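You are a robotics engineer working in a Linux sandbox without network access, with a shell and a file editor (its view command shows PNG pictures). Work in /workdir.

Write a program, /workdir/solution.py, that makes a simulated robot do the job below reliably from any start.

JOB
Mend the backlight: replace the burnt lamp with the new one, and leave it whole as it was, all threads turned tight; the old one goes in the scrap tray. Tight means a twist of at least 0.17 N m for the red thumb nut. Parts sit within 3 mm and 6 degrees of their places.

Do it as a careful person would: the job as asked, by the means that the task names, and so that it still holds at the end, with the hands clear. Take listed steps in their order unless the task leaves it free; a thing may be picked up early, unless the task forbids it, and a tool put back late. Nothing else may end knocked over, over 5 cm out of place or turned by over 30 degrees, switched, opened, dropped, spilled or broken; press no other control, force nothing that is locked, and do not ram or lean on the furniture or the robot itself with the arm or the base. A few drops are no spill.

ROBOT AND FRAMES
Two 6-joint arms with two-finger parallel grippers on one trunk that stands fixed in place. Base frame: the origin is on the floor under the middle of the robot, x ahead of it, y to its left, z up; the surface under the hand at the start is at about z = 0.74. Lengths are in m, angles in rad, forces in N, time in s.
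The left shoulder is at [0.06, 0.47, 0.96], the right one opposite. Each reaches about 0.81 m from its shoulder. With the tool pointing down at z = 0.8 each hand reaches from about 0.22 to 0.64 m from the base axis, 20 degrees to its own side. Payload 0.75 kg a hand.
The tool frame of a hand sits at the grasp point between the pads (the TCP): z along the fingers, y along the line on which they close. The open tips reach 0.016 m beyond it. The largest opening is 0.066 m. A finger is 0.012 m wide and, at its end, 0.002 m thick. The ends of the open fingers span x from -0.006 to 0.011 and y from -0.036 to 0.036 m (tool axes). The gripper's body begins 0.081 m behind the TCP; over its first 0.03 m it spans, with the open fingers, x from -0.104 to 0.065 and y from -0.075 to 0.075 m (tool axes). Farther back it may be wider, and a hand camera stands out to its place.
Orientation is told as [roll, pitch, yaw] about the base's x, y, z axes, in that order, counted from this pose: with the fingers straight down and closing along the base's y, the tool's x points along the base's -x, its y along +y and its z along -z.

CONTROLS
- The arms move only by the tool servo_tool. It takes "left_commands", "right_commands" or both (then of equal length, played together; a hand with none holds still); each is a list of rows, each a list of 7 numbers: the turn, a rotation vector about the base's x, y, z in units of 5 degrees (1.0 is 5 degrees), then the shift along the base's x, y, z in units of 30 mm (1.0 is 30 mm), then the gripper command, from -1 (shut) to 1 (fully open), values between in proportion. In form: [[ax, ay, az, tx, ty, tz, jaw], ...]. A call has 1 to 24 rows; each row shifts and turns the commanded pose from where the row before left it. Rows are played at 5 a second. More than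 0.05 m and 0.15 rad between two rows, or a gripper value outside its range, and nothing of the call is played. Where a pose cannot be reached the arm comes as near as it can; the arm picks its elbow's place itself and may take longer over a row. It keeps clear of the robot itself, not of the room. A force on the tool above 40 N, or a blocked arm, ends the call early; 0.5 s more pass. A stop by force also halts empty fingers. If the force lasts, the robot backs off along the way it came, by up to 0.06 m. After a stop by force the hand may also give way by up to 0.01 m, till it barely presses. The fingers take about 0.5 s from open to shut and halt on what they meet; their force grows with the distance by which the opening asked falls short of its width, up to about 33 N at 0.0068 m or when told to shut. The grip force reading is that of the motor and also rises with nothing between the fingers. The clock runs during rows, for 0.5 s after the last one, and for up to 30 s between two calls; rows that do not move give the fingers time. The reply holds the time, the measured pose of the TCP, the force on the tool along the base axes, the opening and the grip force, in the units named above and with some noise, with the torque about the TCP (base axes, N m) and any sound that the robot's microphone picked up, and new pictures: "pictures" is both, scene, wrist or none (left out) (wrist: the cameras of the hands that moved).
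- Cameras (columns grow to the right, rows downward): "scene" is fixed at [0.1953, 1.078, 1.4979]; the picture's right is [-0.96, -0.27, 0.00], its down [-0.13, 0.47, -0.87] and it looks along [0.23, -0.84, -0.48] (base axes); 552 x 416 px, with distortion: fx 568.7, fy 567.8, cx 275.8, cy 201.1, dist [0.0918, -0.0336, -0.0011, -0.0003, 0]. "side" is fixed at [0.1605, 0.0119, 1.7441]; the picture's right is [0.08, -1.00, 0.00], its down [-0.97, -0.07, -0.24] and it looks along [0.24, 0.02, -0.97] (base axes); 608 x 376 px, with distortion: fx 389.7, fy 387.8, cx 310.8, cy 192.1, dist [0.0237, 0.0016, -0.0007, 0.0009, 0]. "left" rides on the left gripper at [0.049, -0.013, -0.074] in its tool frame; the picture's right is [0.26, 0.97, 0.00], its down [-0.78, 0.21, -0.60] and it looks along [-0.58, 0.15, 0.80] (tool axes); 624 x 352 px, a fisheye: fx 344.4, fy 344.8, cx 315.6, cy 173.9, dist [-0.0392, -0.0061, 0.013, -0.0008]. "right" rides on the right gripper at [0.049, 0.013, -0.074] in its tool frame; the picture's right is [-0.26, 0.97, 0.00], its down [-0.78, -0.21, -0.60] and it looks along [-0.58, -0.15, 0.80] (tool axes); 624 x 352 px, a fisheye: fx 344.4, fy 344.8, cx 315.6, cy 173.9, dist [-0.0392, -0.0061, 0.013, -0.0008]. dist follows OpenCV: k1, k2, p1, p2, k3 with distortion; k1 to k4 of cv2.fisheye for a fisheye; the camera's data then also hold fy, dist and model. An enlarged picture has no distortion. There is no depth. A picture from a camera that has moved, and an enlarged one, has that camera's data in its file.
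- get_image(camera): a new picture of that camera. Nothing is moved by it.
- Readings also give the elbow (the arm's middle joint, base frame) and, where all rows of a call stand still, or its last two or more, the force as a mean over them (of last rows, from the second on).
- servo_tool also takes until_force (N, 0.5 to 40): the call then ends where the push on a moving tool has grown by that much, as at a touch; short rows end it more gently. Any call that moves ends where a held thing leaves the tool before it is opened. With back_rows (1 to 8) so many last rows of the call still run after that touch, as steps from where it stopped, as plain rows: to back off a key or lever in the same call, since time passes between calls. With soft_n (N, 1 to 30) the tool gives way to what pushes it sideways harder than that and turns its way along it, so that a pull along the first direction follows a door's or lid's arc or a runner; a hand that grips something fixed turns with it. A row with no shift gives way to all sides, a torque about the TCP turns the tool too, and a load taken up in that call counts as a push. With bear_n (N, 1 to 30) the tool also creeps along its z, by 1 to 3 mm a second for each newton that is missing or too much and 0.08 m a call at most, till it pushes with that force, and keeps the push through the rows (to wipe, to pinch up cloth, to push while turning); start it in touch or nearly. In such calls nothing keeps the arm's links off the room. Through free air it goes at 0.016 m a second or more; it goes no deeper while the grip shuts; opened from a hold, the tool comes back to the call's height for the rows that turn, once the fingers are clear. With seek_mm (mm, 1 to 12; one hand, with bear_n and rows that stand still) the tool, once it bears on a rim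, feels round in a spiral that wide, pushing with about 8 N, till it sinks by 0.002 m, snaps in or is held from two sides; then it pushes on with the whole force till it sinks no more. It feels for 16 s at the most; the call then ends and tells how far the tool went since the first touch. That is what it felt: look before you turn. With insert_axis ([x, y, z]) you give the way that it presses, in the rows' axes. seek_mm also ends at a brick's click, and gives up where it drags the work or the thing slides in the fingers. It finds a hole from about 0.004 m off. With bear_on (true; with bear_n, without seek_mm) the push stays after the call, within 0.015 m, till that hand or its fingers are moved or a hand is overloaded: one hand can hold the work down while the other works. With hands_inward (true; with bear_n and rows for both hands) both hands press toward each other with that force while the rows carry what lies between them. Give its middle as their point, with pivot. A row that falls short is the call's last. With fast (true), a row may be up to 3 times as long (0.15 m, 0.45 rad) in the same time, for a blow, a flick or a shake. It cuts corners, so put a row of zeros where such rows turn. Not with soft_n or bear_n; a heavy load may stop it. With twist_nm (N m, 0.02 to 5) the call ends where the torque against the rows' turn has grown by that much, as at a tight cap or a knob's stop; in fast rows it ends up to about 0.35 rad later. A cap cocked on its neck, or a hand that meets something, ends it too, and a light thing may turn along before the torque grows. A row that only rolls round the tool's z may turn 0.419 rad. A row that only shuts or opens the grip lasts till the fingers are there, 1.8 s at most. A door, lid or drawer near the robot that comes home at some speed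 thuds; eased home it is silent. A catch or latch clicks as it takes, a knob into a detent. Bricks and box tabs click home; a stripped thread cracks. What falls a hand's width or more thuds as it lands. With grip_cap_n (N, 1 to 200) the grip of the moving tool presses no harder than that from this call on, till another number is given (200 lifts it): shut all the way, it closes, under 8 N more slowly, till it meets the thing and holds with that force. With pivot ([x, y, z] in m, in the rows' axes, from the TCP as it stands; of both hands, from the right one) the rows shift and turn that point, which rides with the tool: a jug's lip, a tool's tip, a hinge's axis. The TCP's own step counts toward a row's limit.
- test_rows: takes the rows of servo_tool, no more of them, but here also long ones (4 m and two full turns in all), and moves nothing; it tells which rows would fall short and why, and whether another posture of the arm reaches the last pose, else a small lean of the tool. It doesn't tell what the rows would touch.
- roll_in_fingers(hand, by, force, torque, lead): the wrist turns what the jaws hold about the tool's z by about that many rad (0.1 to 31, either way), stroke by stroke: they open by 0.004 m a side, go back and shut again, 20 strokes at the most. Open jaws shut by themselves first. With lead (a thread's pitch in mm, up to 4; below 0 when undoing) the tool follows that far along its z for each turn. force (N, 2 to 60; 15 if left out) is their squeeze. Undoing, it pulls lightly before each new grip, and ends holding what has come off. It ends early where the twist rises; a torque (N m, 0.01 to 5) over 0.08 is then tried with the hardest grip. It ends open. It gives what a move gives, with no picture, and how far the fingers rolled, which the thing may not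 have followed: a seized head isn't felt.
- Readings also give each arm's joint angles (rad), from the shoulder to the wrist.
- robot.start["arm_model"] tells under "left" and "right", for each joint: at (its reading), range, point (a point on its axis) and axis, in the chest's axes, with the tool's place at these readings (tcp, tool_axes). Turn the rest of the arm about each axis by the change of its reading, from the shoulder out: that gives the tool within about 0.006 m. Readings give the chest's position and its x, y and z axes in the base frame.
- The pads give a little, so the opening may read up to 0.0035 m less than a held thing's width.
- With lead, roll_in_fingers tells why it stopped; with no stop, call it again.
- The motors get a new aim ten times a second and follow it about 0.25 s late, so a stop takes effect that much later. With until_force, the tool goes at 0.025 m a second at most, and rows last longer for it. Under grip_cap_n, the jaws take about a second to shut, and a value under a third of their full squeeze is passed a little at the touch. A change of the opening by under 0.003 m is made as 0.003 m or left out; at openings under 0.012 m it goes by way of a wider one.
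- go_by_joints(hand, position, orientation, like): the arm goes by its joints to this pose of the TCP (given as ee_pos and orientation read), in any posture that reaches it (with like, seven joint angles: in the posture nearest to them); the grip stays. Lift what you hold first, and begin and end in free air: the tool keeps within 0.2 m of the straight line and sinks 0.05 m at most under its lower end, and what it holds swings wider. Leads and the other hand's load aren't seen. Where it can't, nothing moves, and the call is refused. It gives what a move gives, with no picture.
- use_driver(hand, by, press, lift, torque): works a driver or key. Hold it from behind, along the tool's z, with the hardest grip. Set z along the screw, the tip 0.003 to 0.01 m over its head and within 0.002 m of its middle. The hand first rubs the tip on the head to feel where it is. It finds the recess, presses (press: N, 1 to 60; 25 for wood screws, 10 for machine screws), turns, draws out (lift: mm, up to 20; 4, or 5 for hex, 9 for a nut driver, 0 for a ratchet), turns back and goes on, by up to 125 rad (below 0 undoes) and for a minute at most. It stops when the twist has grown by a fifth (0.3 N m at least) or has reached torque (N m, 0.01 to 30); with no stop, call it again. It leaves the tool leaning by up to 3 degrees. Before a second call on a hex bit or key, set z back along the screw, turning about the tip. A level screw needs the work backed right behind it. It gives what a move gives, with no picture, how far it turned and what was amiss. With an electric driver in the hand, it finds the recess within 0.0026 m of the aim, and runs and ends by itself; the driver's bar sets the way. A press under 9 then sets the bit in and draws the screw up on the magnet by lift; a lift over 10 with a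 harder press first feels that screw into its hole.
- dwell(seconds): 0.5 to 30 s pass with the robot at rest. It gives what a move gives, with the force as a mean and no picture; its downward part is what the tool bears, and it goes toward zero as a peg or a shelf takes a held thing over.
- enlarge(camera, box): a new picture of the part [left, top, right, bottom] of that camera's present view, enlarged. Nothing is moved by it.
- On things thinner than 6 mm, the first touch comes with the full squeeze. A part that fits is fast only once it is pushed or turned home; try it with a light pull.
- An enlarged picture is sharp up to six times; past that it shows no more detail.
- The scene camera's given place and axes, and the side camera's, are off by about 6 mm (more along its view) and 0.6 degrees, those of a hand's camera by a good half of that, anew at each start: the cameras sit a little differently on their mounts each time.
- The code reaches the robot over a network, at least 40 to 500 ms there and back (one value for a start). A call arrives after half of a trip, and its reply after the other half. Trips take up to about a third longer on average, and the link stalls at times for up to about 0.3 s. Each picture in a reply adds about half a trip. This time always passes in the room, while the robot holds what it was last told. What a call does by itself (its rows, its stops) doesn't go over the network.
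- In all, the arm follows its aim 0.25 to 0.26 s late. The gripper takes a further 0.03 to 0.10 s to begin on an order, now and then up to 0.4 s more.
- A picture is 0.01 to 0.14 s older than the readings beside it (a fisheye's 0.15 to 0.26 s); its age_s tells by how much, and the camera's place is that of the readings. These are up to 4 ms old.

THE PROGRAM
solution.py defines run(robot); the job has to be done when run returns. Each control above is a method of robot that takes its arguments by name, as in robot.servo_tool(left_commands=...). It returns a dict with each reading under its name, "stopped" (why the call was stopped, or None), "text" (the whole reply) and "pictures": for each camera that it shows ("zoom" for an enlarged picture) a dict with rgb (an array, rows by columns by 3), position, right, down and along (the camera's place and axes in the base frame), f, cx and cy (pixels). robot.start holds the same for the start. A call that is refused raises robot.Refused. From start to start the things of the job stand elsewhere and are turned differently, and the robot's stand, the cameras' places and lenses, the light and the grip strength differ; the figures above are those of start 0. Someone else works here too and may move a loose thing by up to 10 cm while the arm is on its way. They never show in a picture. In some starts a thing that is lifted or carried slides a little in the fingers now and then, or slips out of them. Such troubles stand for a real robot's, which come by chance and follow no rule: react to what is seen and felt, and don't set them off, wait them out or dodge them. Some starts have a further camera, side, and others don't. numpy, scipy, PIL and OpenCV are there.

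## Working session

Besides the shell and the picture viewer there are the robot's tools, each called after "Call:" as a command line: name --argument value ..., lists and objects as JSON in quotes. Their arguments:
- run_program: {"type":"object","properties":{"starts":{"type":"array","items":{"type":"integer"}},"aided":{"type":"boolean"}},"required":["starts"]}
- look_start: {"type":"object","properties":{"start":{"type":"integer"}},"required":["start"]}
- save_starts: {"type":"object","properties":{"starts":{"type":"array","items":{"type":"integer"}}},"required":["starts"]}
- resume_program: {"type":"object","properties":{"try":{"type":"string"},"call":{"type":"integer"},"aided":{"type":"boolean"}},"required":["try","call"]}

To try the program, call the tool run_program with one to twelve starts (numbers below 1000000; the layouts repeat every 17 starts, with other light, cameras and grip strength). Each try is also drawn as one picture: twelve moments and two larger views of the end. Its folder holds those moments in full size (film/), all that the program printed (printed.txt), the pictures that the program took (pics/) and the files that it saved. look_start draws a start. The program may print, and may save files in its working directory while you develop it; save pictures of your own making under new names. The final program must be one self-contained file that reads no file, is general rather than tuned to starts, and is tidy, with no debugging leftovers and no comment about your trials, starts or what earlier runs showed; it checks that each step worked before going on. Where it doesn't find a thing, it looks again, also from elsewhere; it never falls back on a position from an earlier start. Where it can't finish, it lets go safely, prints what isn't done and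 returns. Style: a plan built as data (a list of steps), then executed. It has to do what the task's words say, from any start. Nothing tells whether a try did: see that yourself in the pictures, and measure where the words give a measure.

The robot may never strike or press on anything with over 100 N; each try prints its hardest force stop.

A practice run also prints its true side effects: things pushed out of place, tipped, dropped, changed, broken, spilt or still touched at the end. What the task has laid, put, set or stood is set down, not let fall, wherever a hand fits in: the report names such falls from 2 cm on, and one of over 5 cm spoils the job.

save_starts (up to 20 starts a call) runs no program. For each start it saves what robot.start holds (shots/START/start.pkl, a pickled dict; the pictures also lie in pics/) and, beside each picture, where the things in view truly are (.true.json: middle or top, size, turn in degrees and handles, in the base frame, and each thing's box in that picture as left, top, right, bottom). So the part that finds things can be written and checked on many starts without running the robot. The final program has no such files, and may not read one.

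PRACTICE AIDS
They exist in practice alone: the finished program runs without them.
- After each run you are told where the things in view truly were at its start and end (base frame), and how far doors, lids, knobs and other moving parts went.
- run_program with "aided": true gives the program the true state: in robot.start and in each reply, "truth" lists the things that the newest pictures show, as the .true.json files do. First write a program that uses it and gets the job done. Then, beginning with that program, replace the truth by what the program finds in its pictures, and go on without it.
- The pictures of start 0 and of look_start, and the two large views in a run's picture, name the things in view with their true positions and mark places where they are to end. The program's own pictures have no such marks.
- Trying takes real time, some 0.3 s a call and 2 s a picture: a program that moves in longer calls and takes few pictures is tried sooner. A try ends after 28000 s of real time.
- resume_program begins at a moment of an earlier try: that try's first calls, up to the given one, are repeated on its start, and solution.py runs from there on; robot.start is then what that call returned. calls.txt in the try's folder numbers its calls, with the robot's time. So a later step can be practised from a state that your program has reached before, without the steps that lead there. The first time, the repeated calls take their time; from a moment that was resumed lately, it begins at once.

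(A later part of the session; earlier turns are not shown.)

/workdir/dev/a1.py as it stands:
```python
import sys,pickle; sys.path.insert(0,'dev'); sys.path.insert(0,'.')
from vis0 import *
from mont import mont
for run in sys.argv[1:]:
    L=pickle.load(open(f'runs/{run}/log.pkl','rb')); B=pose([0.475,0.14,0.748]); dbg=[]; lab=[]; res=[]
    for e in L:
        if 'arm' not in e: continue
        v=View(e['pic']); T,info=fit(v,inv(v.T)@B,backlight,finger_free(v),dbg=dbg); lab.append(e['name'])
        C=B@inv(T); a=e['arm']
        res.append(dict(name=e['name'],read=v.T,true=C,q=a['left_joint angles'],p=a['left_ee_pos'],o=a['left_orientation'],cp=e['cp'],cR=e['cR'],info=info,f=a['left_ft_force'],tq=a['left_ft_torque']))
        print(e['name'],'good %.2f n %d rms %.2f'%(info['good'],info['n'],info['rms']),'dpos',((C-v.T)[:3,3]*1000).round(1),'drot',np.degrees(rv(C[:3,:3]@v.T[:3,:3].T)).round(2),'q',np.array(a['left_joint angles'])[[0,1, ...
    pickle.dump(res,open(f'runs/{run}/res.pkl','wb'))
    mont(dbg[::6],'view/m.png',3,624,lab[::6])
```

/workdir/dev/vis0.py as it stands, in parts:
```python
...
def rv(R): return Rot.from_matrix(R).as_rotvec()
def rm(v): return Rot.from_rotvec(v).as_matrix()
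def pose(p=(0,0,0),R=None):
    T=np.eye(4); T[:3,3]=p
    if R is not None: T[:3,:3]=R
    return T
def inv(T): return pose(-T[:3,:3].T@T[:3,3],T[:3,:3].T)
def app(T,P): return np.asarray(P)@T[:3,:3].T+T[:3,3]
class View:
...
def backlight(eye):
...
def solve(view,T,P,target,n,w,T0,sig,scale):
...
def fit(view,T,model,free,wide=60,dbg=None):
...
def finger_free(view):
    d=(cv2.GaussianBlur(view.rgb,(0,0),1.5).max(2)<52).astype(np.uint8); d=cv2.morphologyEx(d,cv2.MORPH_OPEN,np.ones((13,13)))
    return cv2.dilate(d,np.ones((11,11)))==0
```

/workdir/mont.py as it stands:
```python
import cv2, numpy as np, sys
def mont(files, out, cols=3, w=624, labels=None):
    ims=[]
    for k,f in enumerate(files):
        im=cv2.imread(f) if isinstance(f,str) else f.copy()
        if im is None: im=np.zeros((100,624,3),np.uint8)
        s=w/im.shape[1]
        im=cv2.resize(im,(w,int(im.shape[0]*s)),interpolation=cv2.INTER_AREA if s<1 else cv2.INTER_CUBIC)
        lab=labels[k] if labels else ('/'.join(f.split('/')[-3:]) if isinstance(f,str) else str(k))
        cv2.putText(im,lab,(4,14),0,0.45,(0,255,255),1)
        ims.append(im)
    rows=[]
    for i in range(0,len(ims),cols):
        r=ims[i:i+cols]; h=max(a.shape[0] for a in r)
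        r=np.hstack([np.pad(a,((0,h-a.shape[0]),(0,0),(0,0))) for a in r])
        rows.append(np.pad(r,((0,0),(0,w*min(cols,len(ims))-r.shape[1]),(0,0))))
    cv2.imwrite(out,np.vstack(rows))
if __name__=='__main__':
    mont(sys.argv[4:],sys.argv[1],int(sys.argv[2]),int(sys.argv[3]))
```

View /workdir/view/m.png

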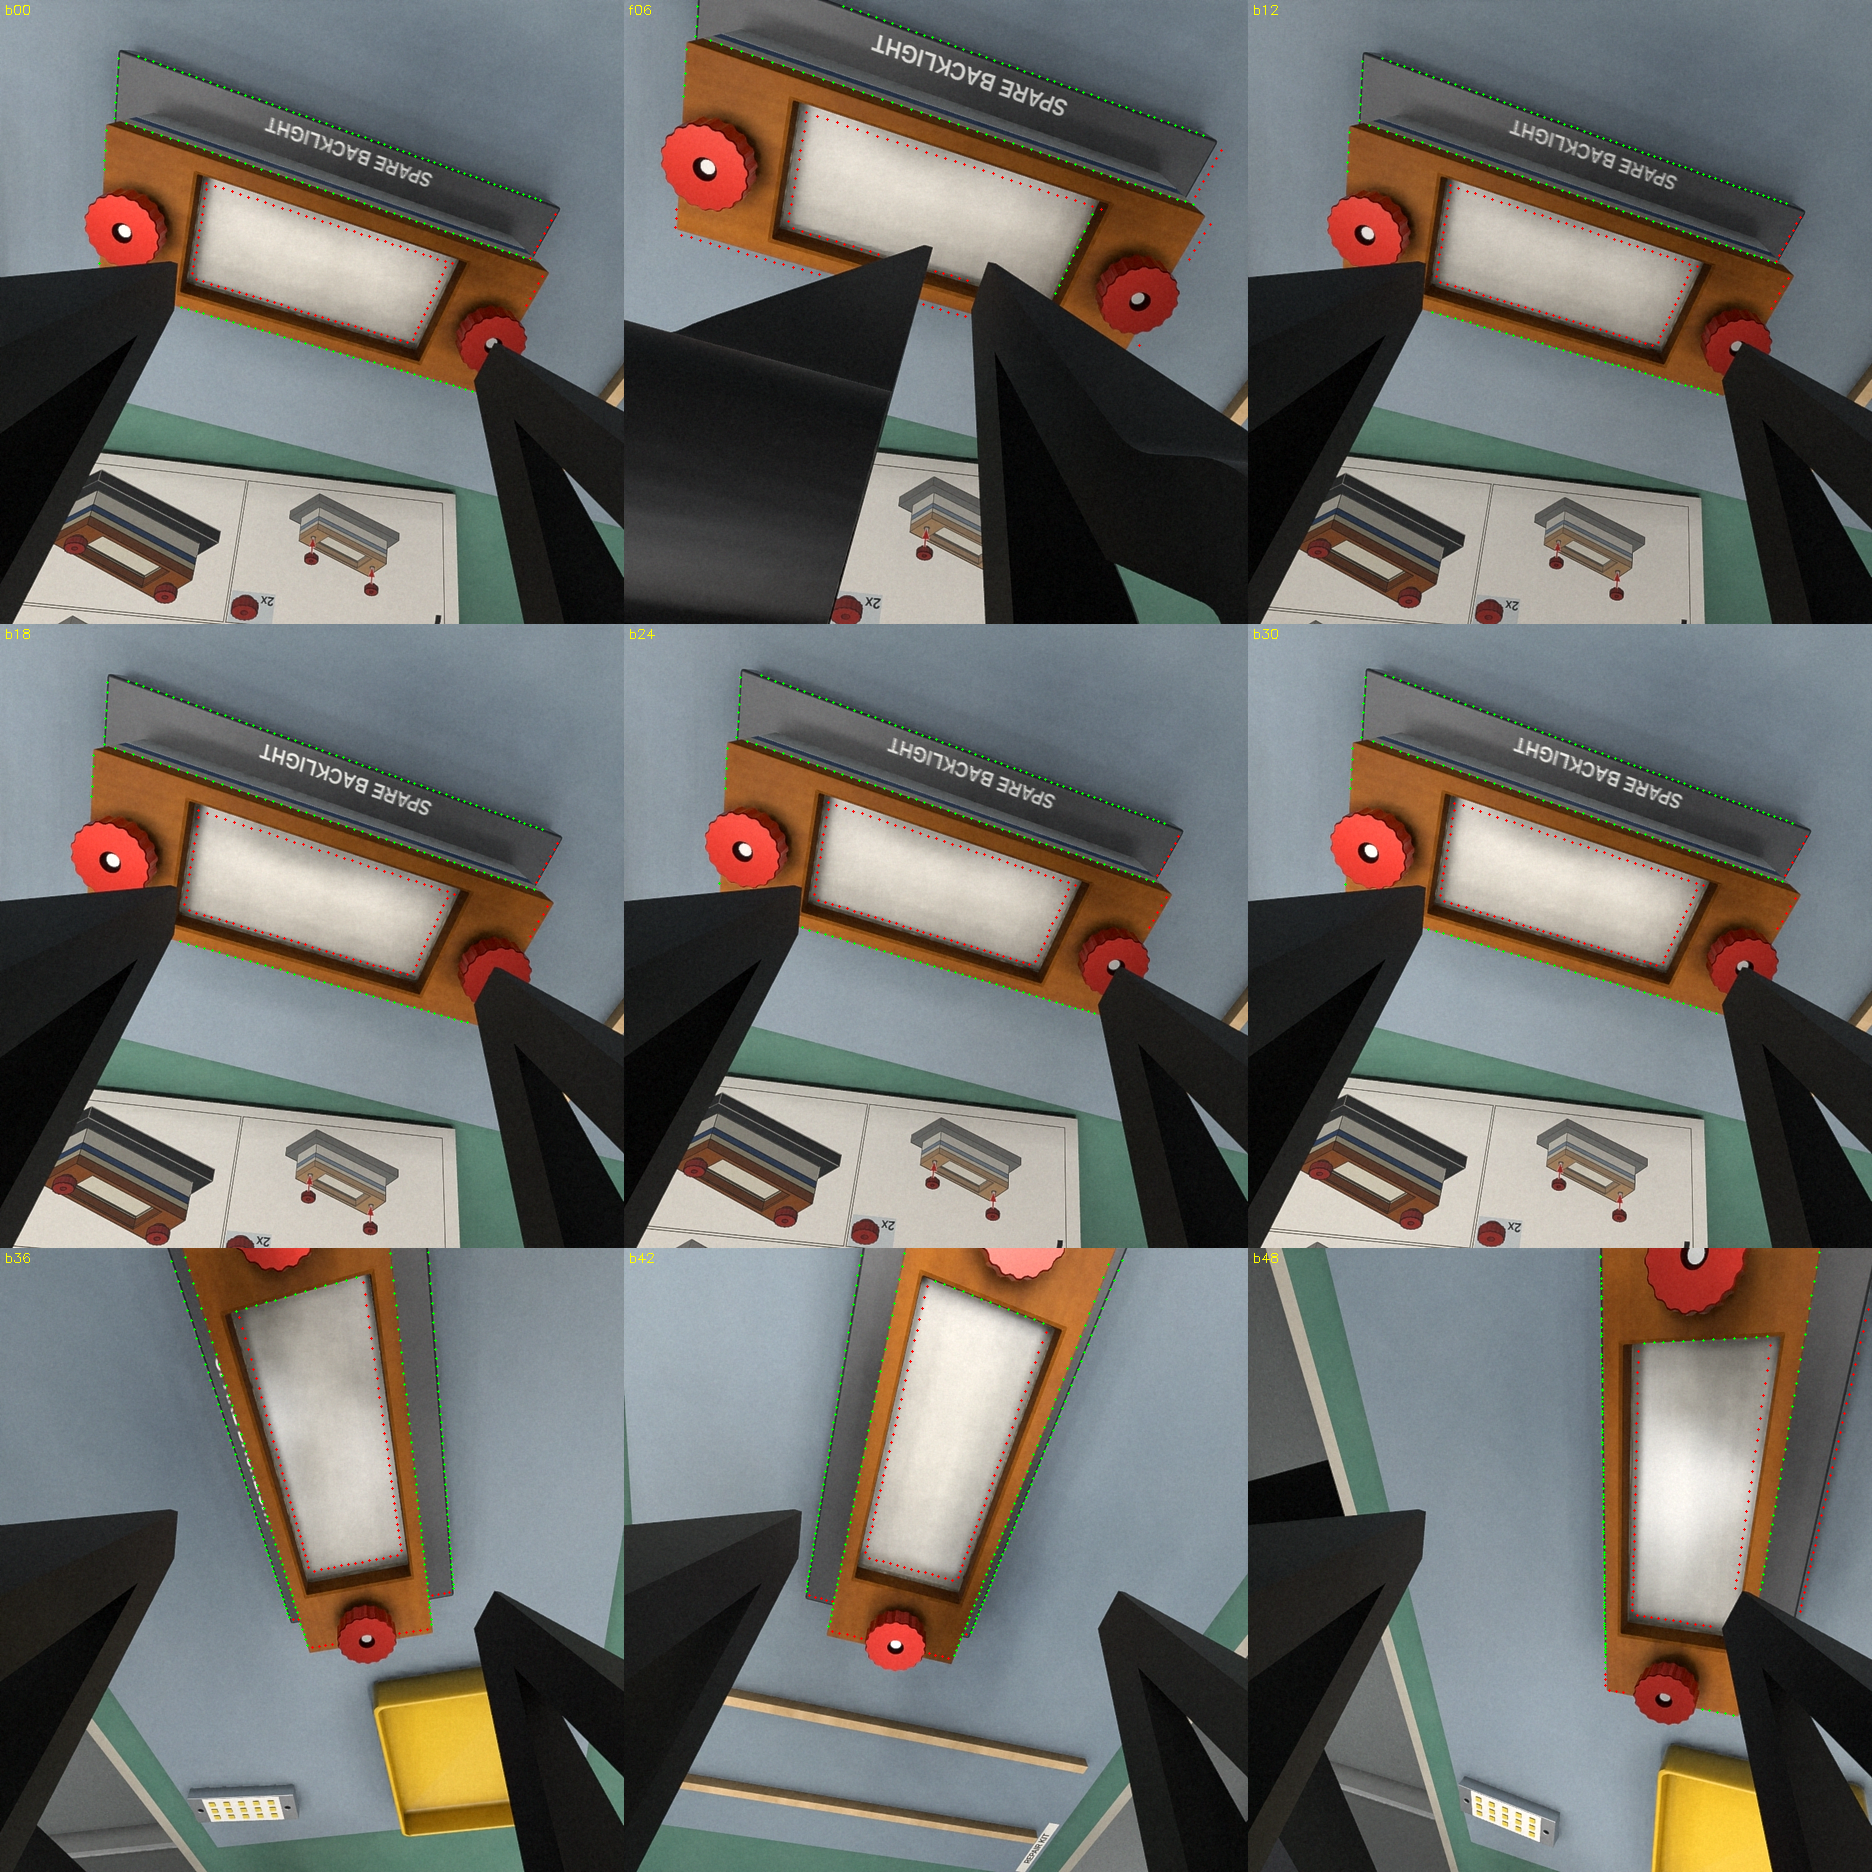

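```bash
cd /workdir && sed -i 's/^WIN=.*/WIN=[0.022,0.050]/' dev/vis0.py && for r in 005_start19 005_start2; do python3 dev/a1.py $r 2>/dev/null | awk 'NR<3 || (NR>9 && NR<22 && NR%2==0) || NR>33' | cut -c1-175; done
```

```text
b00 good 0.97 n 275 rms 0.37 dpos [6.7 0.7 4.4] drot [-1.91  3.51  2.48] q [ 0.696  0.614  1.154 -0.002  1.367  0.695] ['-0.37', '-0.18', '-0.01']
f01 good 0.90 n 258 rms 0.36 dpos [6.4 0.8 4.2] drot [-1.93  3.4   2.47] q [ 0.696  0.616  1.152 -0.002  1.368  0.695] ['-0.38', '-0.19', '-0.02']
b09 good 0.95 n 280 rms 0.33 dpos [4.5 0.8 3.6] drot [-1.98  2.7   2.41] q [0.682 0.648 1.096 0.003 1.396 0.681] ['-0.17', '-0.47', '-0.01']
b11 good 0.89 n 271 rms 0.31 dpos [ 8.1 -3.4  5.8] drot [-0.94  3.94  2.78] q [0.703 0.616 1.189 0.003 1.358 0.698] ['-0.24', '-0.17', '0.01']
b13 good 0.94 n 268 rms 0.30 dpos [ 6.3 -2.3  4.4] drot [-1.27  3.33  2.67] q [0.679 0.616 1.185 0.003 1.358 0.677] ['-0.31', '-0.25', '0.06']
b15 good 0.95 n 275 rms 0.31 dpos [6.4 0.9 4.6] drot [-1.95  3.37  2.44] q [0.705 0.642 1.107 0.003 1.391 0.7  ] ['-0.31', '-0.18', '0.01']
b17 good 0.95 n 269 rms 0.28 dpos [ 6.5 -2.3  4.2] drot [-1.26  3.32  2.58] q [0.693 0.641 1.127 0.003 1.4   0.691] ['-0.30', '-0.21', '0.06']
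b19 good 0.93 n 270 rms 0.27 dpos [ 6.4 -2.2  4.2] drot [-1.26  3.31  2.65] q [0.693 0.639 1.161 0.003 1.349 0.691] ['-0.32', '-0.23', '0.06']
b33 good 0.88 n 289 rms 0.31 dpos [ 1.3 -0.3  2.4] drot [-1.57  2.3   2.38] q [0.668 0.679 1.037 0.003 1.428 0.147] ['-0.17', '-0.49', '0.01']
b34 good 0.95 n 306 rms 0.32 dpos [0.4 0.3 1.7] drot [-1.34  2.6   2.5 ] q [ 0.672  0.679  1.047  0.002  1.417 -0.38 ] ['-0.31', '-0.35', '0.12']
b35 good 0.93 n 311 rms 0.37 dpos [-2.5  2.7  0.4] drot [-1.43  1.89  2.44] q [ 0.672  0.679  1.056  0.003  1.417 -0.906] ['0.15', '-0.36', '-0.46']
b36 good 0.95 n 305 rms 0.35 dpos [-1.7  4.9 -0.9] drot [-1.41  2.07  2.42] q [ 0.668  0.677  1.042  0.     1.419 -1.428] ['0.15', '-0.38', '-0.47']
b37 good 0.94 n 317 rms 0.38 dpos [-3.1  5.1 -1.1] drot [-0.99  1.13  2.25] q [ 0.668  0.675  1.044  0.005  1.419 -1.953] ['-0.48', '-0.23', '0.20']
b38 good 0.91 n 308 rms 0.36 dpos [-2.6  3.   0.3] drot [-1.5   1.87  2.39] q [ 0.675  0.675  1.038 -0.005  1.426 -0.897] ['0.11', '-0.34', '-0.45']
b39 good 0.89 n 290 rms 0.29 dpos [ 1.7 -0.2  2.6] drot [-1.64  2.4   2.4 ] q [ 0.675  0.675  1.049 -0.003  1.421  0.154] ['-0.13', '-0.43', '-0.05']
b40 good 0.70 n 325 rms 0.30 dpos [1.4 0.4 1.7] drot [-1.62  1.08  2.43] q [ 0.675  0.679  1.04  -0.003  1.426  1.201] ['-0.00', '-0.46', '-0.15']
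b41 good 0.95 n 310 rms 0.33 dpos [5.  2.6 3.1] drot [-1.88  1.68  2.44] q [ 0.674  0.677  1.051 -0.005  1.417  1.719] ['0.17', '-0.40', '-0.37']
b42 good 0.94 n 309 rms 0.33 dpos [5.8 4.5 2.1] drot [-1.78  1.8   2.43] q [ 0.674  0.677  1.049 -0.002  1.415  2.246] ['0.16', '-0.32', '-0.37']
b43 good 0.95 n 311 rms 0.32 dpos [5.1 2.8 3.4] drot [-1.9  1.7  2.4] q [0.668 0.675 1.042 0.002 1.422 1.71 ] ['0.17', '-0.35', '-0.36']
b44 good 0.88 n 281 rms 0.28 dpos [3.3 0.8 3. ] drot [-2.    2.24  2.37] q [0.665 0.675 1.051 0.007 1.415 0.66 ] ['-0.15', '-0.43', '-0.07']
b45 good 0.76 n 375 rms 0.37 dpos [-2.5  0.9  1.4] drot [-0.78  1.96  2.9 ] q [ 0.56   0.564  1.382  0.002  1.194 -1.016] ['0.06', '-0.32', '-0.28']
b46 good 0.82 n 370 rms 0.33 dpos [5.4 2.8 3.1] drot [-1.8   1.86  2.25] q [0.766 0.965 0.693 0.005 1.513 1.815] ['0.17', '-0.42', '-0.43']
b47 good 0.82 n 275 rms 0.29 dpos [0.2 3.6 2.1] drot [-1.15  2.24  1.71] q [ 0.597  1.047  0.469  0.216  1.936 -0.929] ['0.00', '-0.29', '-0.21']
b48 good 0.83 n 268 rms 0.29 dpos [ 1.9  5.1 -0.8] drot [-1.1   2.7   1.48] q [ 0.628  1.11   0.295  0.126  2.068 -1.243] ['-0.09', '-0.31', '-0.07']
b49 good 0.72 n 269 rms 0.26 dpos [ 1.  -0.3  3.5] drot [-1.56  2.04  2.67] q [ 0.813  0.386  1.464 -0.007  1.293  0.813] ['-0.10', '-0.79', '-0.05']
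b50 good 0.77 n 185 rms 0.35 dpos [ 2.1 -3.3  2.9] drot [-0.94  2.35  3.8 ] q [ 0.925  0.337  1.805 -0.38   0.815  1.157] ['-0.23', '-0.52', '0.05']
b51 good 0.93 n 374 rms 0.20 dpos [-3.4  2.6  0.5] drot [-1.75  1.61  2.73] q [ 0.428  0.403  1.447  0.003  1.302 -1.152] ['0.10', '-0.25', '-0.16']
b52 good 0.83 n 371 rms 0.27 dpos [7.4 2.3 4.1] drot [-2.04  3.04  1.73] q [ 0.7    0.618  0.822 -0.009  1.714  0.7  ] ['0.06', '-0.11', '-0.04']
b53 good 0.93 n 273 rms 0.32 dpos [ 7.5 -2.2  4.9] drot [-1.27  3.63  2.61] q [0.695 0.607 1.173 0.002 1.363 0.696] ['-0.31', '-0.13', '0.06']
b00 good 0.93 n 276 rms 0.30 dpos [7.1 3.9 7.4] drot [-1.76  3.58  2.43] q [0.698 0.609 1.161 0.002 1.367 0.695] ['-0.26', '-0.07', '0.02']
f01 good 0.92 n 260 rms 0.34 dpos [6.6 4.2 7.1] drot [-1.86  3.43  2.42] q [0.696 0.609 1.159 0.002 1.367 0.695] ['-0.32', '-0.10', '0.01']
b09 good 0.98 n 280 rms 0.32 dpos [5.  2.3 5.8] drot [-1.55  2.9   2.42] q [ 0.684  0.639  1.11  -0.003  1.389  0.684] ['-0.21', '-0.34', '-0.03']
b11 good 0.87 n 271 rms 0.30 dpos [ 8.  -1.6  8.3] drot [-0.55  3.97  2.83] q [ 0.705  0.609  1.203 -0.003  1.349  0.702] ['-0.16', '-0.09', '-0.05']
b13 good 0.94 n 270 rms 0.32 dpos [ 6.8 -0.3  7.3] drot [-0.91  3.46  2.68] q [ 0.684  0.607  1.192 -0.003  1.354  0.684] ['-0.23', '-0.07', '0.03']
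b15 good 0.94 n 275 rms 0.30 dpos [6.9 4.2 7.7] drot [-1.83  3.55  2.37] q [ 0.709  0.634  1.117 -0.003  1.388  0.705] ['-0.25', '-0.07', '0.00']
b17 good 0.95 n 269 rms 0.30 dpos [ 7.1 -0.2  6.8] drot [-0.99  3.5   2.57] q [ 0.696  0.632  1.138 -0.003  1.393  0.696] ['-0.24', '-0.06', '0.01']
b19 good 0.93 n 270 rms 0.29 dpos [6.6 0.2 6.8] drot [-0.99  3.42  2.63] q [ 0.696  0.632  1.162 -0.003  1.347  0.696] ['-0.27', '-0.09', '0.03']
b33 good 0.95 n 290 rms 0.32 dpos [2.1 2.  4.4] drot [-1.36  2.19  2.4 ] q [0.668 0.677 1.044 0.005 1.424 0.147] ['-0.17', '-0.46', '0.02']
b34 good 0.95 n 309 rms 0.28 dpos [0.9 3.  3.8] drot [-1.48  2.08  2.44] q [ 0.674  0.679  1.049  0.002  1.415 -0.379] ['-0.14', '-0.44', '-0.07']
b35 good 0.80 n 311 rms 0.26 dpos [-1.   4.3  2.2] drot [-1.65  1.45  2.39] q [ 0.67   0.679  1.047  0.003  1.428 -0.909] ['0.02', '-0.25', '-0.16']
b36 good 0.95 n 303 rms 0.40 dpos [0.2 5.4 1.4] drot [-1.76  1.85  2.4 ] q [ 0.665  0.677  1.044  0.007  1.415 -1.433] ['0.11', '-0.35', '-0.63']
b37 good 0.90 n 316 rms 0.35 dpos [-1.4  4.7  1.2] drot [-1.3   1.07  2.27] q [ 0.672  0.677  1.049  0.003  1.421 -1.951] ['-0.18', '-0.18', '0.20']
b38 good 0.80 n 306 rms 0.24 dpos [-1.4  4.5  2.1] drot [-1.68  1.44  2.36] q [ 0.677  0.675  1.033 -0.012  1.428 -0.89 ] ['0.01', '-0.26', '-0.14']
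b39 good 0.93 n 289 rms 0.31 dpos [2.1 1.7 4.6] drot [-1.3   2.25  2.43] q [ 0.672  0.675  1.054 -0.003  1.419  0.155] ['-0.19', '-0.42', '0.03']
b40 good 0.69 n 324 rms 0.19 dpos [-1.   2.7  3.3] drot [-1.54  0.75  2.32] q [ 0.674  0.677  1.037 -0.002  1.424  1.204] ['-0.06', '-0.23', '-0.05']
b41 good 0.80 n 308 rms 0.29 dpos [2.2 3.5 4.9] drot [-1.62  1.53  2.42] q [ 0.672  0.677  1.051 -0.002  1.421  1.717] ['0.01', '-0.37', '-0.18']
b42 good 0.83 n 303 rms 0.31 dpos [5.  4.  3.5] drot [-1.41  2.28  2.41] q [ 0.674  0.677  1.052 -0.007  1.419  2.251] ['0.09', '-0.26', '-0.26']
b43 good 0.83 n 314 rms 0.32 dpos [2.5 3.3 5.1] drot [-1.61  1.59  2.38] q [0.668 0.675 1.04  0.01  1.424 1.709] ['0.04', '-0.34', '-0.28']
b44 good 0.96 n 281 rms 0.32 dpos [2.8 2.5 5.2] drot [-1.61  2.17  2.35] q [0.665 0.675 1.042 0.003 1.426 0.661] ['-0.13', '-0.47', '-0.05']
b45 good 0.82 n 360 rms 0.40 dpos [-0.5  0.7  3.8] drot [-1.1   1.66  2.89] q [ 0.56   0.562  1.386  0.005  1.19  -1.016] ['0.18', '-0.47', '-0.40']
b46 good 0.86 n 359 rms 0.38 dpos [3.6 3.7 5.7] drot [-1.57  1.93  2.2 ] q [ 0.764  0.963  0.693 -0.003  1.513  1.815] ['0.20', '-0.39', '-0.49']
b47 good 0.79 n 276 rms 0.28 dpos [3.  5.1 3.3] drot [-1.31  2.06  1.78] q [ 0.595  1.038  0.487  0.218  1.934 -0.93 ] ['0.01', '-0.23', '-0.16']
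b48 good 0.93 n 256 rms 0.26 dpos [1.7 5.  3.2] drot [-1.18  1.47  1.54] q [ 0.618  1.126  0.302  0.154  2.065 -1.185] ['-0.02', '-0.40', '-0.14']
b49 good 0.60 n 265 rms 0.16 dpos [ 1.1 -0.2  6. ] drot [-0.96  2.04  2.87] q [ 0.812  0.386  1.466 -0.005  1.297  0.819] ['-0.15', '-0.48', '-0.02']
b50 good 0.73 n 159 rms 0.35 dpos [0.9 0.5 4.6] drot [-0.76  2.17  3.45] q [ 0.929  0.346  1.798 -0.393  0.815  1.175] ['-0.24', '-0.50', '0.01']
b51 good 0.88 n 377 rms 0.22 dpos [-1.2  3.9  2.8] drot [-1.86  1.36  2.67] q [ 0.428  0.396  1.438  0.003  1.302 -1.148] ['0.08', '-0.27', '-0.25']
b52 good 0.81 n 369 rms 0.34 dpos [-1.4  5.1  4.5] drot [-1.89  1.25  1.66] q [ 0.696  0.606  0.85  -0.002  1.696  0.696] ['0.10', '-0.39', '-0.14']
b53 good 0.93 n 277 rms 0.33 dpos [7.4 3.5 7.8] drot [-1.7   3.64  2.46] q [0.695 0.602 1.173 0.003 1.365 0.696] ['-0.26', '-0.10', '0.01']
```

```bash
cd /workdir && python3 -c "
import cv2,numpy as np
from mont import mont
a=cv2.imread('runs/005_start19/b45.png'); b=cv2.imread('runs/005_start2/b46.png'); c=cv2.imread('runs/005_start2/b50.png');
f=lambda im,x,y,w=130:cv2.resize(im[y:y+w,x:x+w],(520,520),interpolation=cv2.INTER_NEAREST)
mont([f(a,215,70),f(a,370,150),f(a,160,440),f(b,140,140),f(b,350,80),c],'view/m.png',3,480)
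"
```

```text
(no output)
```

View /workdir/view/m.png

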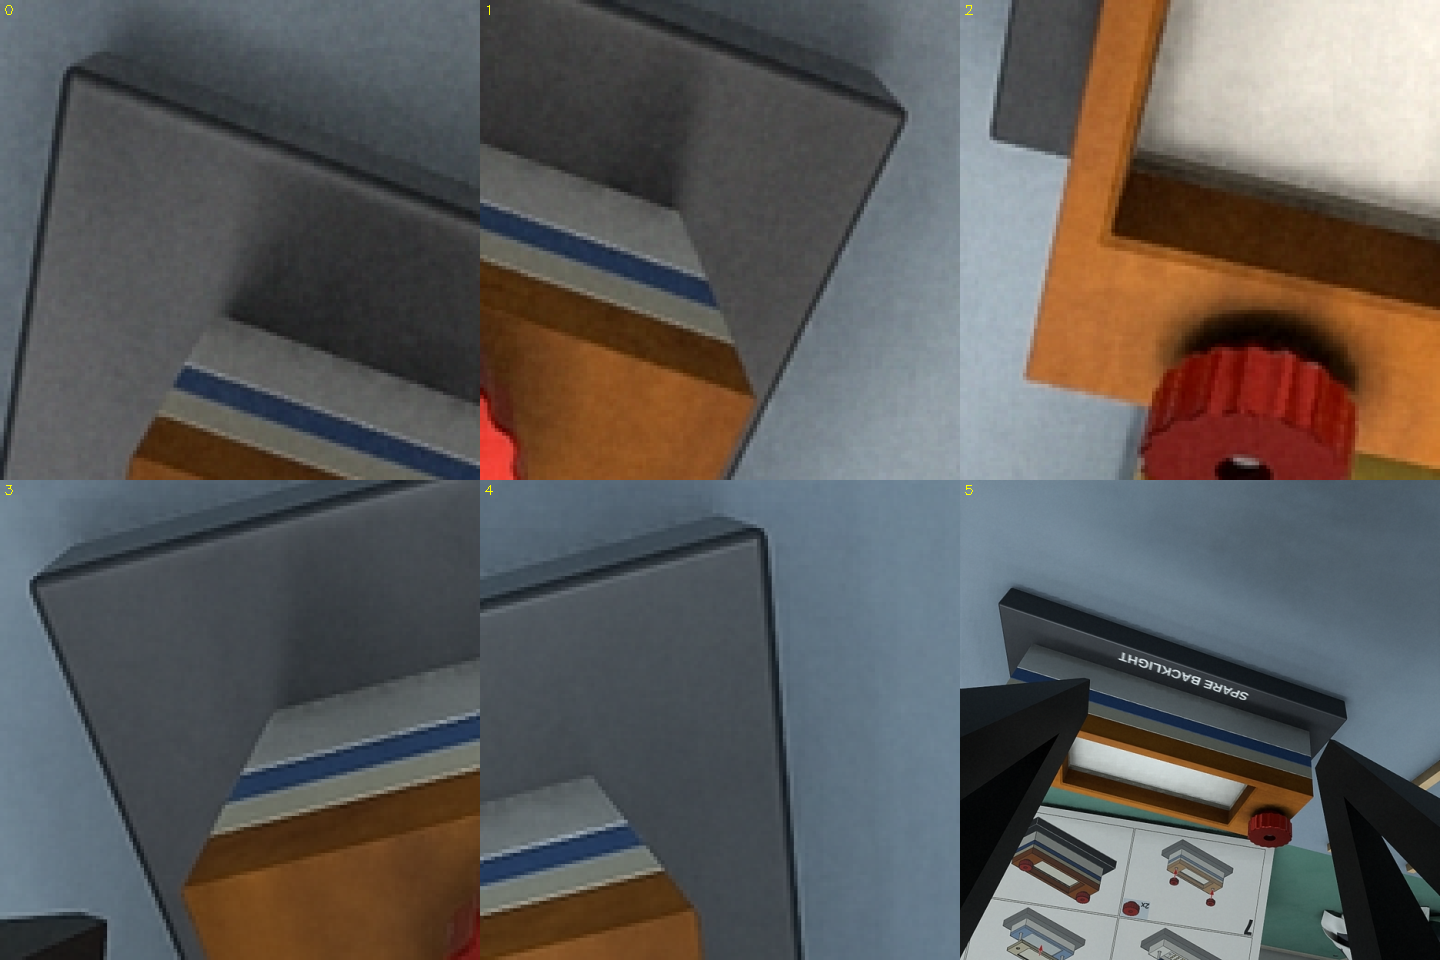

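```bash
cd /workdir && cat > dev/kin0.py <<'E'
from vis0 import *
R0=np.diag([-1.,1,-1])
J6=[0,1,3,4,5,6]
class Kin:
    def __init__(s,start,side):
        m=start['arm_model'][side]; ch=np.array(start['chest position'])
        s.at=np.array(m['at'])[J6]; s.pt=np.array(m['point'])[J6]+ch; s.ax=np.array(m['axis'])[J6]; s.ax/=np.linalg.norm(s.ax,axis=1)[:,None]
        s.T0=pose(np.array(m['tcp'])+ch,Rot.from_matrix(np.array(m['tool_axes']).T).as_matrix())
    def fk(s,q,full=False):
        T=np.eye(4); pts=[];axs=[]
        Rs=Rot.from_rotvec(s.ax*(q-s.at)[:,None]).as_matrix()
        for p,a,R in zip(s.pt,s.ax,Rs):
            pts.append(app(T,p)); axs.append(T[:3,:3]@a); T=T@pose(p-R@p,R)
        T=T@s.T0
        return (T,np.array(pts),np.array(axs)) if full else T
    def jac(s,q):
        T,p,a=s.fk(q,True); return T,np.vstack([np.cross(a,T[:3,3]-p).T,a.T])
    def ik(s,G,q):
        q=np.array(q,float)
        for i in range(30):
            T,J=s.jac(q); e=np.r_[G[:3,3]-T[:3,3],rv(G[:3,:3]@T[:3,:3].T)]
            if np.abs(e).max()<1e-7: break
            q+=np.linalg.solve(J.T@J+1e-6*np.eye(6),J.T@e)
        return q
E
cat > dev/a2.py <<'E'
import sys,pickle; sys.path.insert(0,'dev'); sys.path.insert(0,'.')
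from kin0 import *
for side in ('left','right'):
    Ms=[]
    for s in list(range(34)):
        d=pickle.load(open(f'shots/{s}/start.pkl','rb')); K=Kin(d,side)
        p=dict(d['pictures'][side]); v=View(p); Ms.append(inv(K.T0)@v.T)
    Ms=np.array(Ms); print(side,Ms.mean(0),Ms.std(0).max(), rv(Ms.mean(0)[:3,:3]))
res=pickle.load(open('runs/005_start19/res.pkl','rb')); d=pickle.load(open('shots/19/start.pkl','rb')); K=Kin(d,'left')
M=inv(K.T0)@View(d['pictures']['left']).T
for r in res[::3]:
    q=np.array(r['q'])[J6]; T=r['read']@inv(M); print(r['name'],((K.fk(q)-T)[:3,3]*1000).round(2),((r['p']-T[:3,3])*1000).round(2),((K.ik(T,q)-q)*1000).round(1),'cmd-q',((K.ik(pose(r['cp'],r['cR']),q)-K.ik(T,q))*1000).round(1))
E
python3 dev/a2.py
```

```text
left [[ 0.2562 -0.7756 -0.5769  0.0486]
 [ 0.9666  0.2056  0.1528 -0.0128]
 [ 0.0001 -0.5967  0.8024 -0.0741]
 [ 0.      0.      0.      1.    ]] 0.0009054098654706608 [-0.5438 -0.4186  1.264 ]
right [[-0.2559 -0.7757 -0.5769  0.0486]
 [ 0.9667 -0.2052 -0.1528  0.0129]
 [ 0.0001 -0.5967  0.8024 -0.0739]
 [ 0.      0.      0.      1.    ]] 0.0009552533680549987 [-0.4482 -0.5825  1.759 ]
b00 [0.01 0.61 0.28] [-0.13  0.42 -0.12] [ 0.9  2.7 -3.9  0.1  2.4 -1.2] cmd-q [ -4.8  10.8 -19.6   5.4  15.   -1.1]
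f03 [ 0.13 -0.37  0.35] [ 0.08 -0.13  0.04] [-0.1 -0.2  1.6 -0.7 -0.3 -1.1] cmd-q [ -3.8   6.7 -14.   -0.9   9.7   0.8]
f06 [0.1  0.71 0.09] [0.23 0.38 0.13] [ 1.2  1.1 -1.6 -0.  -0.1 -0.5] cmd-q [-4.1  3.4 -7.9  1.4  7.6  0.2]
b09 [-0.06  0.27 -0.52] [-0.09  0.1  -0.33] [ 0.4  0.3 -2.3 -0.3  1.7 -0.1] cmd-q [ -2.4  10.9 -19.2   0.7  11.1  -0.2]
b12 [0.35 0.37 0.37] [0.07 0.79 0.1 ] [ 1.   1.5 -1.4 -0.1  1.6  1. ] cmd-q [ -1.9  10.  -23.    0.5  14.8   0.8]
b15 [-0.33  0.3  -0.01] [-0.21  0.34  0.09] [-0.1  1.6 -2.8  0.3  0.9 -0.8] cmd-q [  1.8  10.2 -20.    0.1  12.6   8.3]
b18 [-0.16  0.16  0.06] [ 0.18  0.46 -0.19] [-0.1  1.1 -1.8  0.5  0.9 -0. ] cmd-q [ -0.7 -12.6  -3.6  -0.    4.5   1.8]
b21 [-0.24 -0.23  0.85] [ 0.3   0.37 -0.05] [-0.1  2.6 -1.7 -1.3  1.4  0.3] cmd-q [  0.6   8.1 -16.2  -1.4  11.    4.3]
b24 [0.12 0.01 0.24] [-0.22  0.28  0.14] [ 0.1  1.6 -1.9  0.2  2.6 -0.9] cmd-q [  1.    8.  -15.5   0.2  11.9   0.7]
b27 [0.54 0.31 0.5 ] [ 0.05  0.19 -0.07] [ 1.1  1.4 -0.8  0.   1.8  0.9] cmd-q [  1.5 -23.9   0.6  -3.7   0.6   3.5]
b30 [0.38 0.36 0.4 ] [-0.1   0.25 -0.03] [ 0.8  1.2 -0.7  0.5  0.9  0.6] cmd-q [-1.7  1.3 -9.7  3.  11.5 -0.8]
b33 [ 0.3   0.25 -0.  ] [ 0.44  0.15 -0.03] [ 0.5 -0.7  1.2  0.5 -1.  -0.3] cmd-q [  6.6   4.8 -10.8 -11.8   3.1   0.7]
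b36 [-0.37 -1.1  -0.06] [-0.39 -1.29 -0.06] [-1.5 -0.9  1.3 -1.5  0.5 -1.4] cmd-q [  8.9 -40.1  42.6 -13.1 -48.3  10.4]
b39 [0.4  0.25 0.53] [ 0.27  0.1  -0.06] [ 1.   0.4  1.1 -0.4 -0.7  0.2] cmd-q [-0.4 -0.2 -7.5 -5.   0.9  3. ]
b42 [-1.14 -0.17  0.03] [-1.35 -0.07 -0.19] [-1.2  4.4 -7.7 -1.1  4.5 -0.4] cmd-q [ -9.7 -31.4  18.7  22.7 -24.9  -8.9]
b45 [ 0.1  -0.91 -0.09] [ 0.25 -0.98  0.17] [-0.7 -1.7  2.7 -1.9 -0.6 -2.1] cmd-q [  6.8 -26.9  12.  -20.6 -26.3  17.8]
b48 [-0.48 -1.45  0.12] [-0.38 -1.11 -0.17] [-1.9 -8.5 17.5 -3.1 -7.6 -4.1] cmd-q [ -38.4 -141.4  200.2   62.  -141.3  107.2]
b51 [-0.07 -0.86  0.78] [-0.05 -0.98  0.26] [-1.7  0.5  1.9 -0.1 -1.4 -1.2] cmd-q [-45.  -64.7  35.1  66.2 -72.8  70.2]
```

```bash
cd /workdir && cat > dev/a3.py <<'E'
import sys,pickle; sys.path.insert(0,'dev'); sys.path.insert(0,'.')
from kin0 import *
import vis0
from scipy.optimize import least_squares
def backlight2(eye):
    out=backlight(eye); name,cue,P,Tn,N=out[2]
    keep=P[:,2]>0.01; P=P[keep].copy(); P[:,2]=0.015
    out[2]=(name,cue,P,Tn[keep],N[keep]); return out
Ms=[]
for s in range(34):
    d=pickle.load(open(f'shots/{s}/start.pkl','rb')); Ms.append(inv(Kin(d,'left').T0)@View(d['pictures']['left']).T)
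M=np.mean(Ms,0); M[:3,:3]=Rot.from_matrix(M[:3,:3]).as_matrix()
def X(x): return pose(x[:3],rm(x[3:6]))
for run,st in (('005_start19',19),('005_start2',2)):
    L=[e for e in pickle.load(open(f'runs/{run}/log.pkl','rb')) if 'arm' in e]; res=pickle.load(open(f'runs/{run}/res.pkl','rb'))
    d=pickle.load(open(f'shots/{st}/start.pkl','rb')); K=Kin(d,'left'); B=pose([0.475,0.14,0.748]); obs=[]
    for e,r in zip(L,res):
        v=View(e['pic']); T,info=fit(v,inv(r['true'])@B,backlight2,finger_free(v),wide=0)
        q=K.ik(v.T@inv(M),np.array(r['q'])[J6]); k=np.abs(info['r'])<1.5
        obs.append((e['name'],v.f,v.c,q,info['P'][k],info['tg'][k],info['nrm'][k],info['names'][k],v.T))
    def cam(x,q):
        T,p,a=K.fk(q,True)
        tau=np.array([ -sum(m*9.81*np.cross(c-p[j],[0,0,1])@a[j] for c,m,after in (((p[1]+p[2])/2,0.8,1),((p[2]+p[4])/2,0.7,2),(0.6*p[4]+0.4*T[:3,3],0.8,5)) if after>=j) for j in range(6)])
        dq=x[:6]+np.r_[0,x[6],x[7],x[8],x[9],0]*tau
        return K.fk(q+dq)@M@X(x[10:16])
    def resid(x,split=False):
        out=[]
        for n,f,c,q,P,tg,nr,names,_ in obs:
            P=P.copy(); w=names!='base'; P[w]=app(X(np.r_[x[16:19],0,0,x[19]]),P[w])
            Pc=app(inv(cam(x,q))@X(x[25:31])@B,P); out.append(((Pc[:,:2]/Pc[:,2:]*f+c+x[20:22]-tg)*nr).sum(1)+x[22]*(names=='wood')+x[23]*(names=='win')+x[24]*(names=='base'))
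        if split: return out
        return np.r_[np.concatenate(out),x[:6]/0.05,x[6:10]/0.02,x[10:13]/0.004,x[13:16]/0.006,x[16:20]/0.002,x[20:22]/0.5,x[25:31]/1e-5]
    x=least_squares(resid,np.zeros(31),x_scale=np.r_[[0.01]*20,[1]*5,[1e-4]*6]).x
    x=least_squares(resid,x,loss='soft_l1',f_scale=0.3,x_scale=np.r_[[0.01]*20,[1]*5,[1e-4]*6]).x
    print(run,'dq deg',np.degrees(x[:6]).round(2),'comp',x[6:10],'mount',x[10:13]*1000,np.degrees(x[13:16]),'wood',x[16:20]*1000,'pix',x[20:25])
    print(np.array([np.sqrt((o**2).mean()) for o in resid(x,True)]).round(2))
    for i in (0,35,42,45,46,47,48,49,50,51,52):
        C=cam(x,obs[i][3])@inv(M@X(x[10:16])); Tr=obs[i][-1]@inv(M); print(obs[i][0],((C-Tr)[:3,3]*1000).round(1),np.degrees(rv(C[:3,:3]@Tr[:3,:3].T)).round(2))
E
time python3 dev/a3.py
```

```text
005_start19 dq deg [-0.93  0.36  0.01  2.36  0.46  1.22] comp [-0.0002 -0.0008 -0.0131 -0.0086] mount [-1.3078  0.8404 -1.7871] [ 0.1308 -0.2517 -0.1145] wood [ 0.0729 -0.1086 -0.3027  0.6895] pix [-0.5183  0.3988 -0.3406 -0.7373 -0.4548]
[0.67 1.   0.25 0.67 0.58 0.25 0.66 0.44 0.29 0.3  0.29 0.32 0.44 0.37 0.36 0.39 0.39 0.26 0.29 0.48 0.24 0.26 0.29 0.41 0.52 0.54 0.22 0.27 0.31 0.28 0.24 0.18 0.29 0.31 0.81 0.32 0.45 1.19 0.38
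 0.5  0.45 0.39 0.46 0.53 0.34 0.41 0.39 0.46 0.57 0.47 0.4  0.34 0.66 0.41]
b00 [-0.7  1.  -1.6] [-1.4   1.94  2.6 ]
b35 [-0.6  1.  -1.6] [-1.44  1.91  2.52]
b42 [-0.6  1.1 -1.6] [-1.45  1.91  2.5 ]
b45 [-0.9  0.8 -1.6] [-1.54  1.68  3.  ]
b46 [-0.3  1.8 -1.6] [-1.25  2.03  2.33]
b47 [-0.4  1.4  0.6] [-1.2   1.91  1.79]
b48 [-0.4  2.1 -0.2] [-1.1   1.81  1.56]
b49 [-1.1  0.4 -1.5] [-1.11  2.06  2.79]
b50 [-0.   3.8 -3.6] [-1.07  1.78  3.42]
b51 [-1.1 -0.1 -1.4] [-1.79  1.5   2.79]
b52 [-0.6  0.8 -1.6] [-1.39  1.94  1.84]
005_start2 dq deg [-0.95  0.53 -0.38  2.38  0.54  1.18] comp [-0.0005  0.0007 -0.0139 -0.0014] mount [ 0.3404  1.3498 -3.2451] [-0.0386  0.0463  0.0165] wood [ 0.0649 -0.1891 -0.6143  1.1973] pix [ 0.1353 -0.6858 -0.2366 -0.7715 -0.6804]
[0.26 0.29 0.42 0.21 0.19 0.19 0.22 0.25 0.33 0.46 0.31 0.45 0.27 0.32 0.21 0.23 0.16 0.34 0.17 0.48 0.39 0.27 0.33 0.31 0.53 0.23 0.46 0.68 0.33 0.35 0.16 0.21 0.3  0.31 0.72 0.49 0.46 1.46 0.42
 0.4  0.54 0.51 0.4  0.5  0.43 0.33 0.38 0.39 0.53 0.48 0.42 0.4  0.52 0.38]
b00 [-0.4  0.9 -1.3] [-1.4   1.97  2.59]
b35 [-0.4  1.  -1.2] [-1.45  1.93  2.49]
b42 [-0.5  1.1 -1.3] [-1.46  1.92  2.5 ]
b45 [-0.5  0.8 -1.3] [-1.55  1.7   3.  ]
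b46 [-0.1  1.8 -1.2] [-1.29  2.03  2.32]
b47 [-0.1  1.3  1.1] [-1.29  1.84  1.79]
b48 [-0.1  1.9  0.5] [-1.21  1.75  1.61]
b49 [-0.8  0.2 -1.3] [-1.11  2.08  2.78]
b50 [ 0.4  3.8 -3.5] [-1.01  1.79  3.45]
b51 [-0.8 -0.  -1.3] [-1.83  1.53  2.74]
b52 [-0.5  0.8 -1.3] [-1.41  1.97  1.85]
real	0m29.148s
user	0m32.213s
sys	0m0.318s
```

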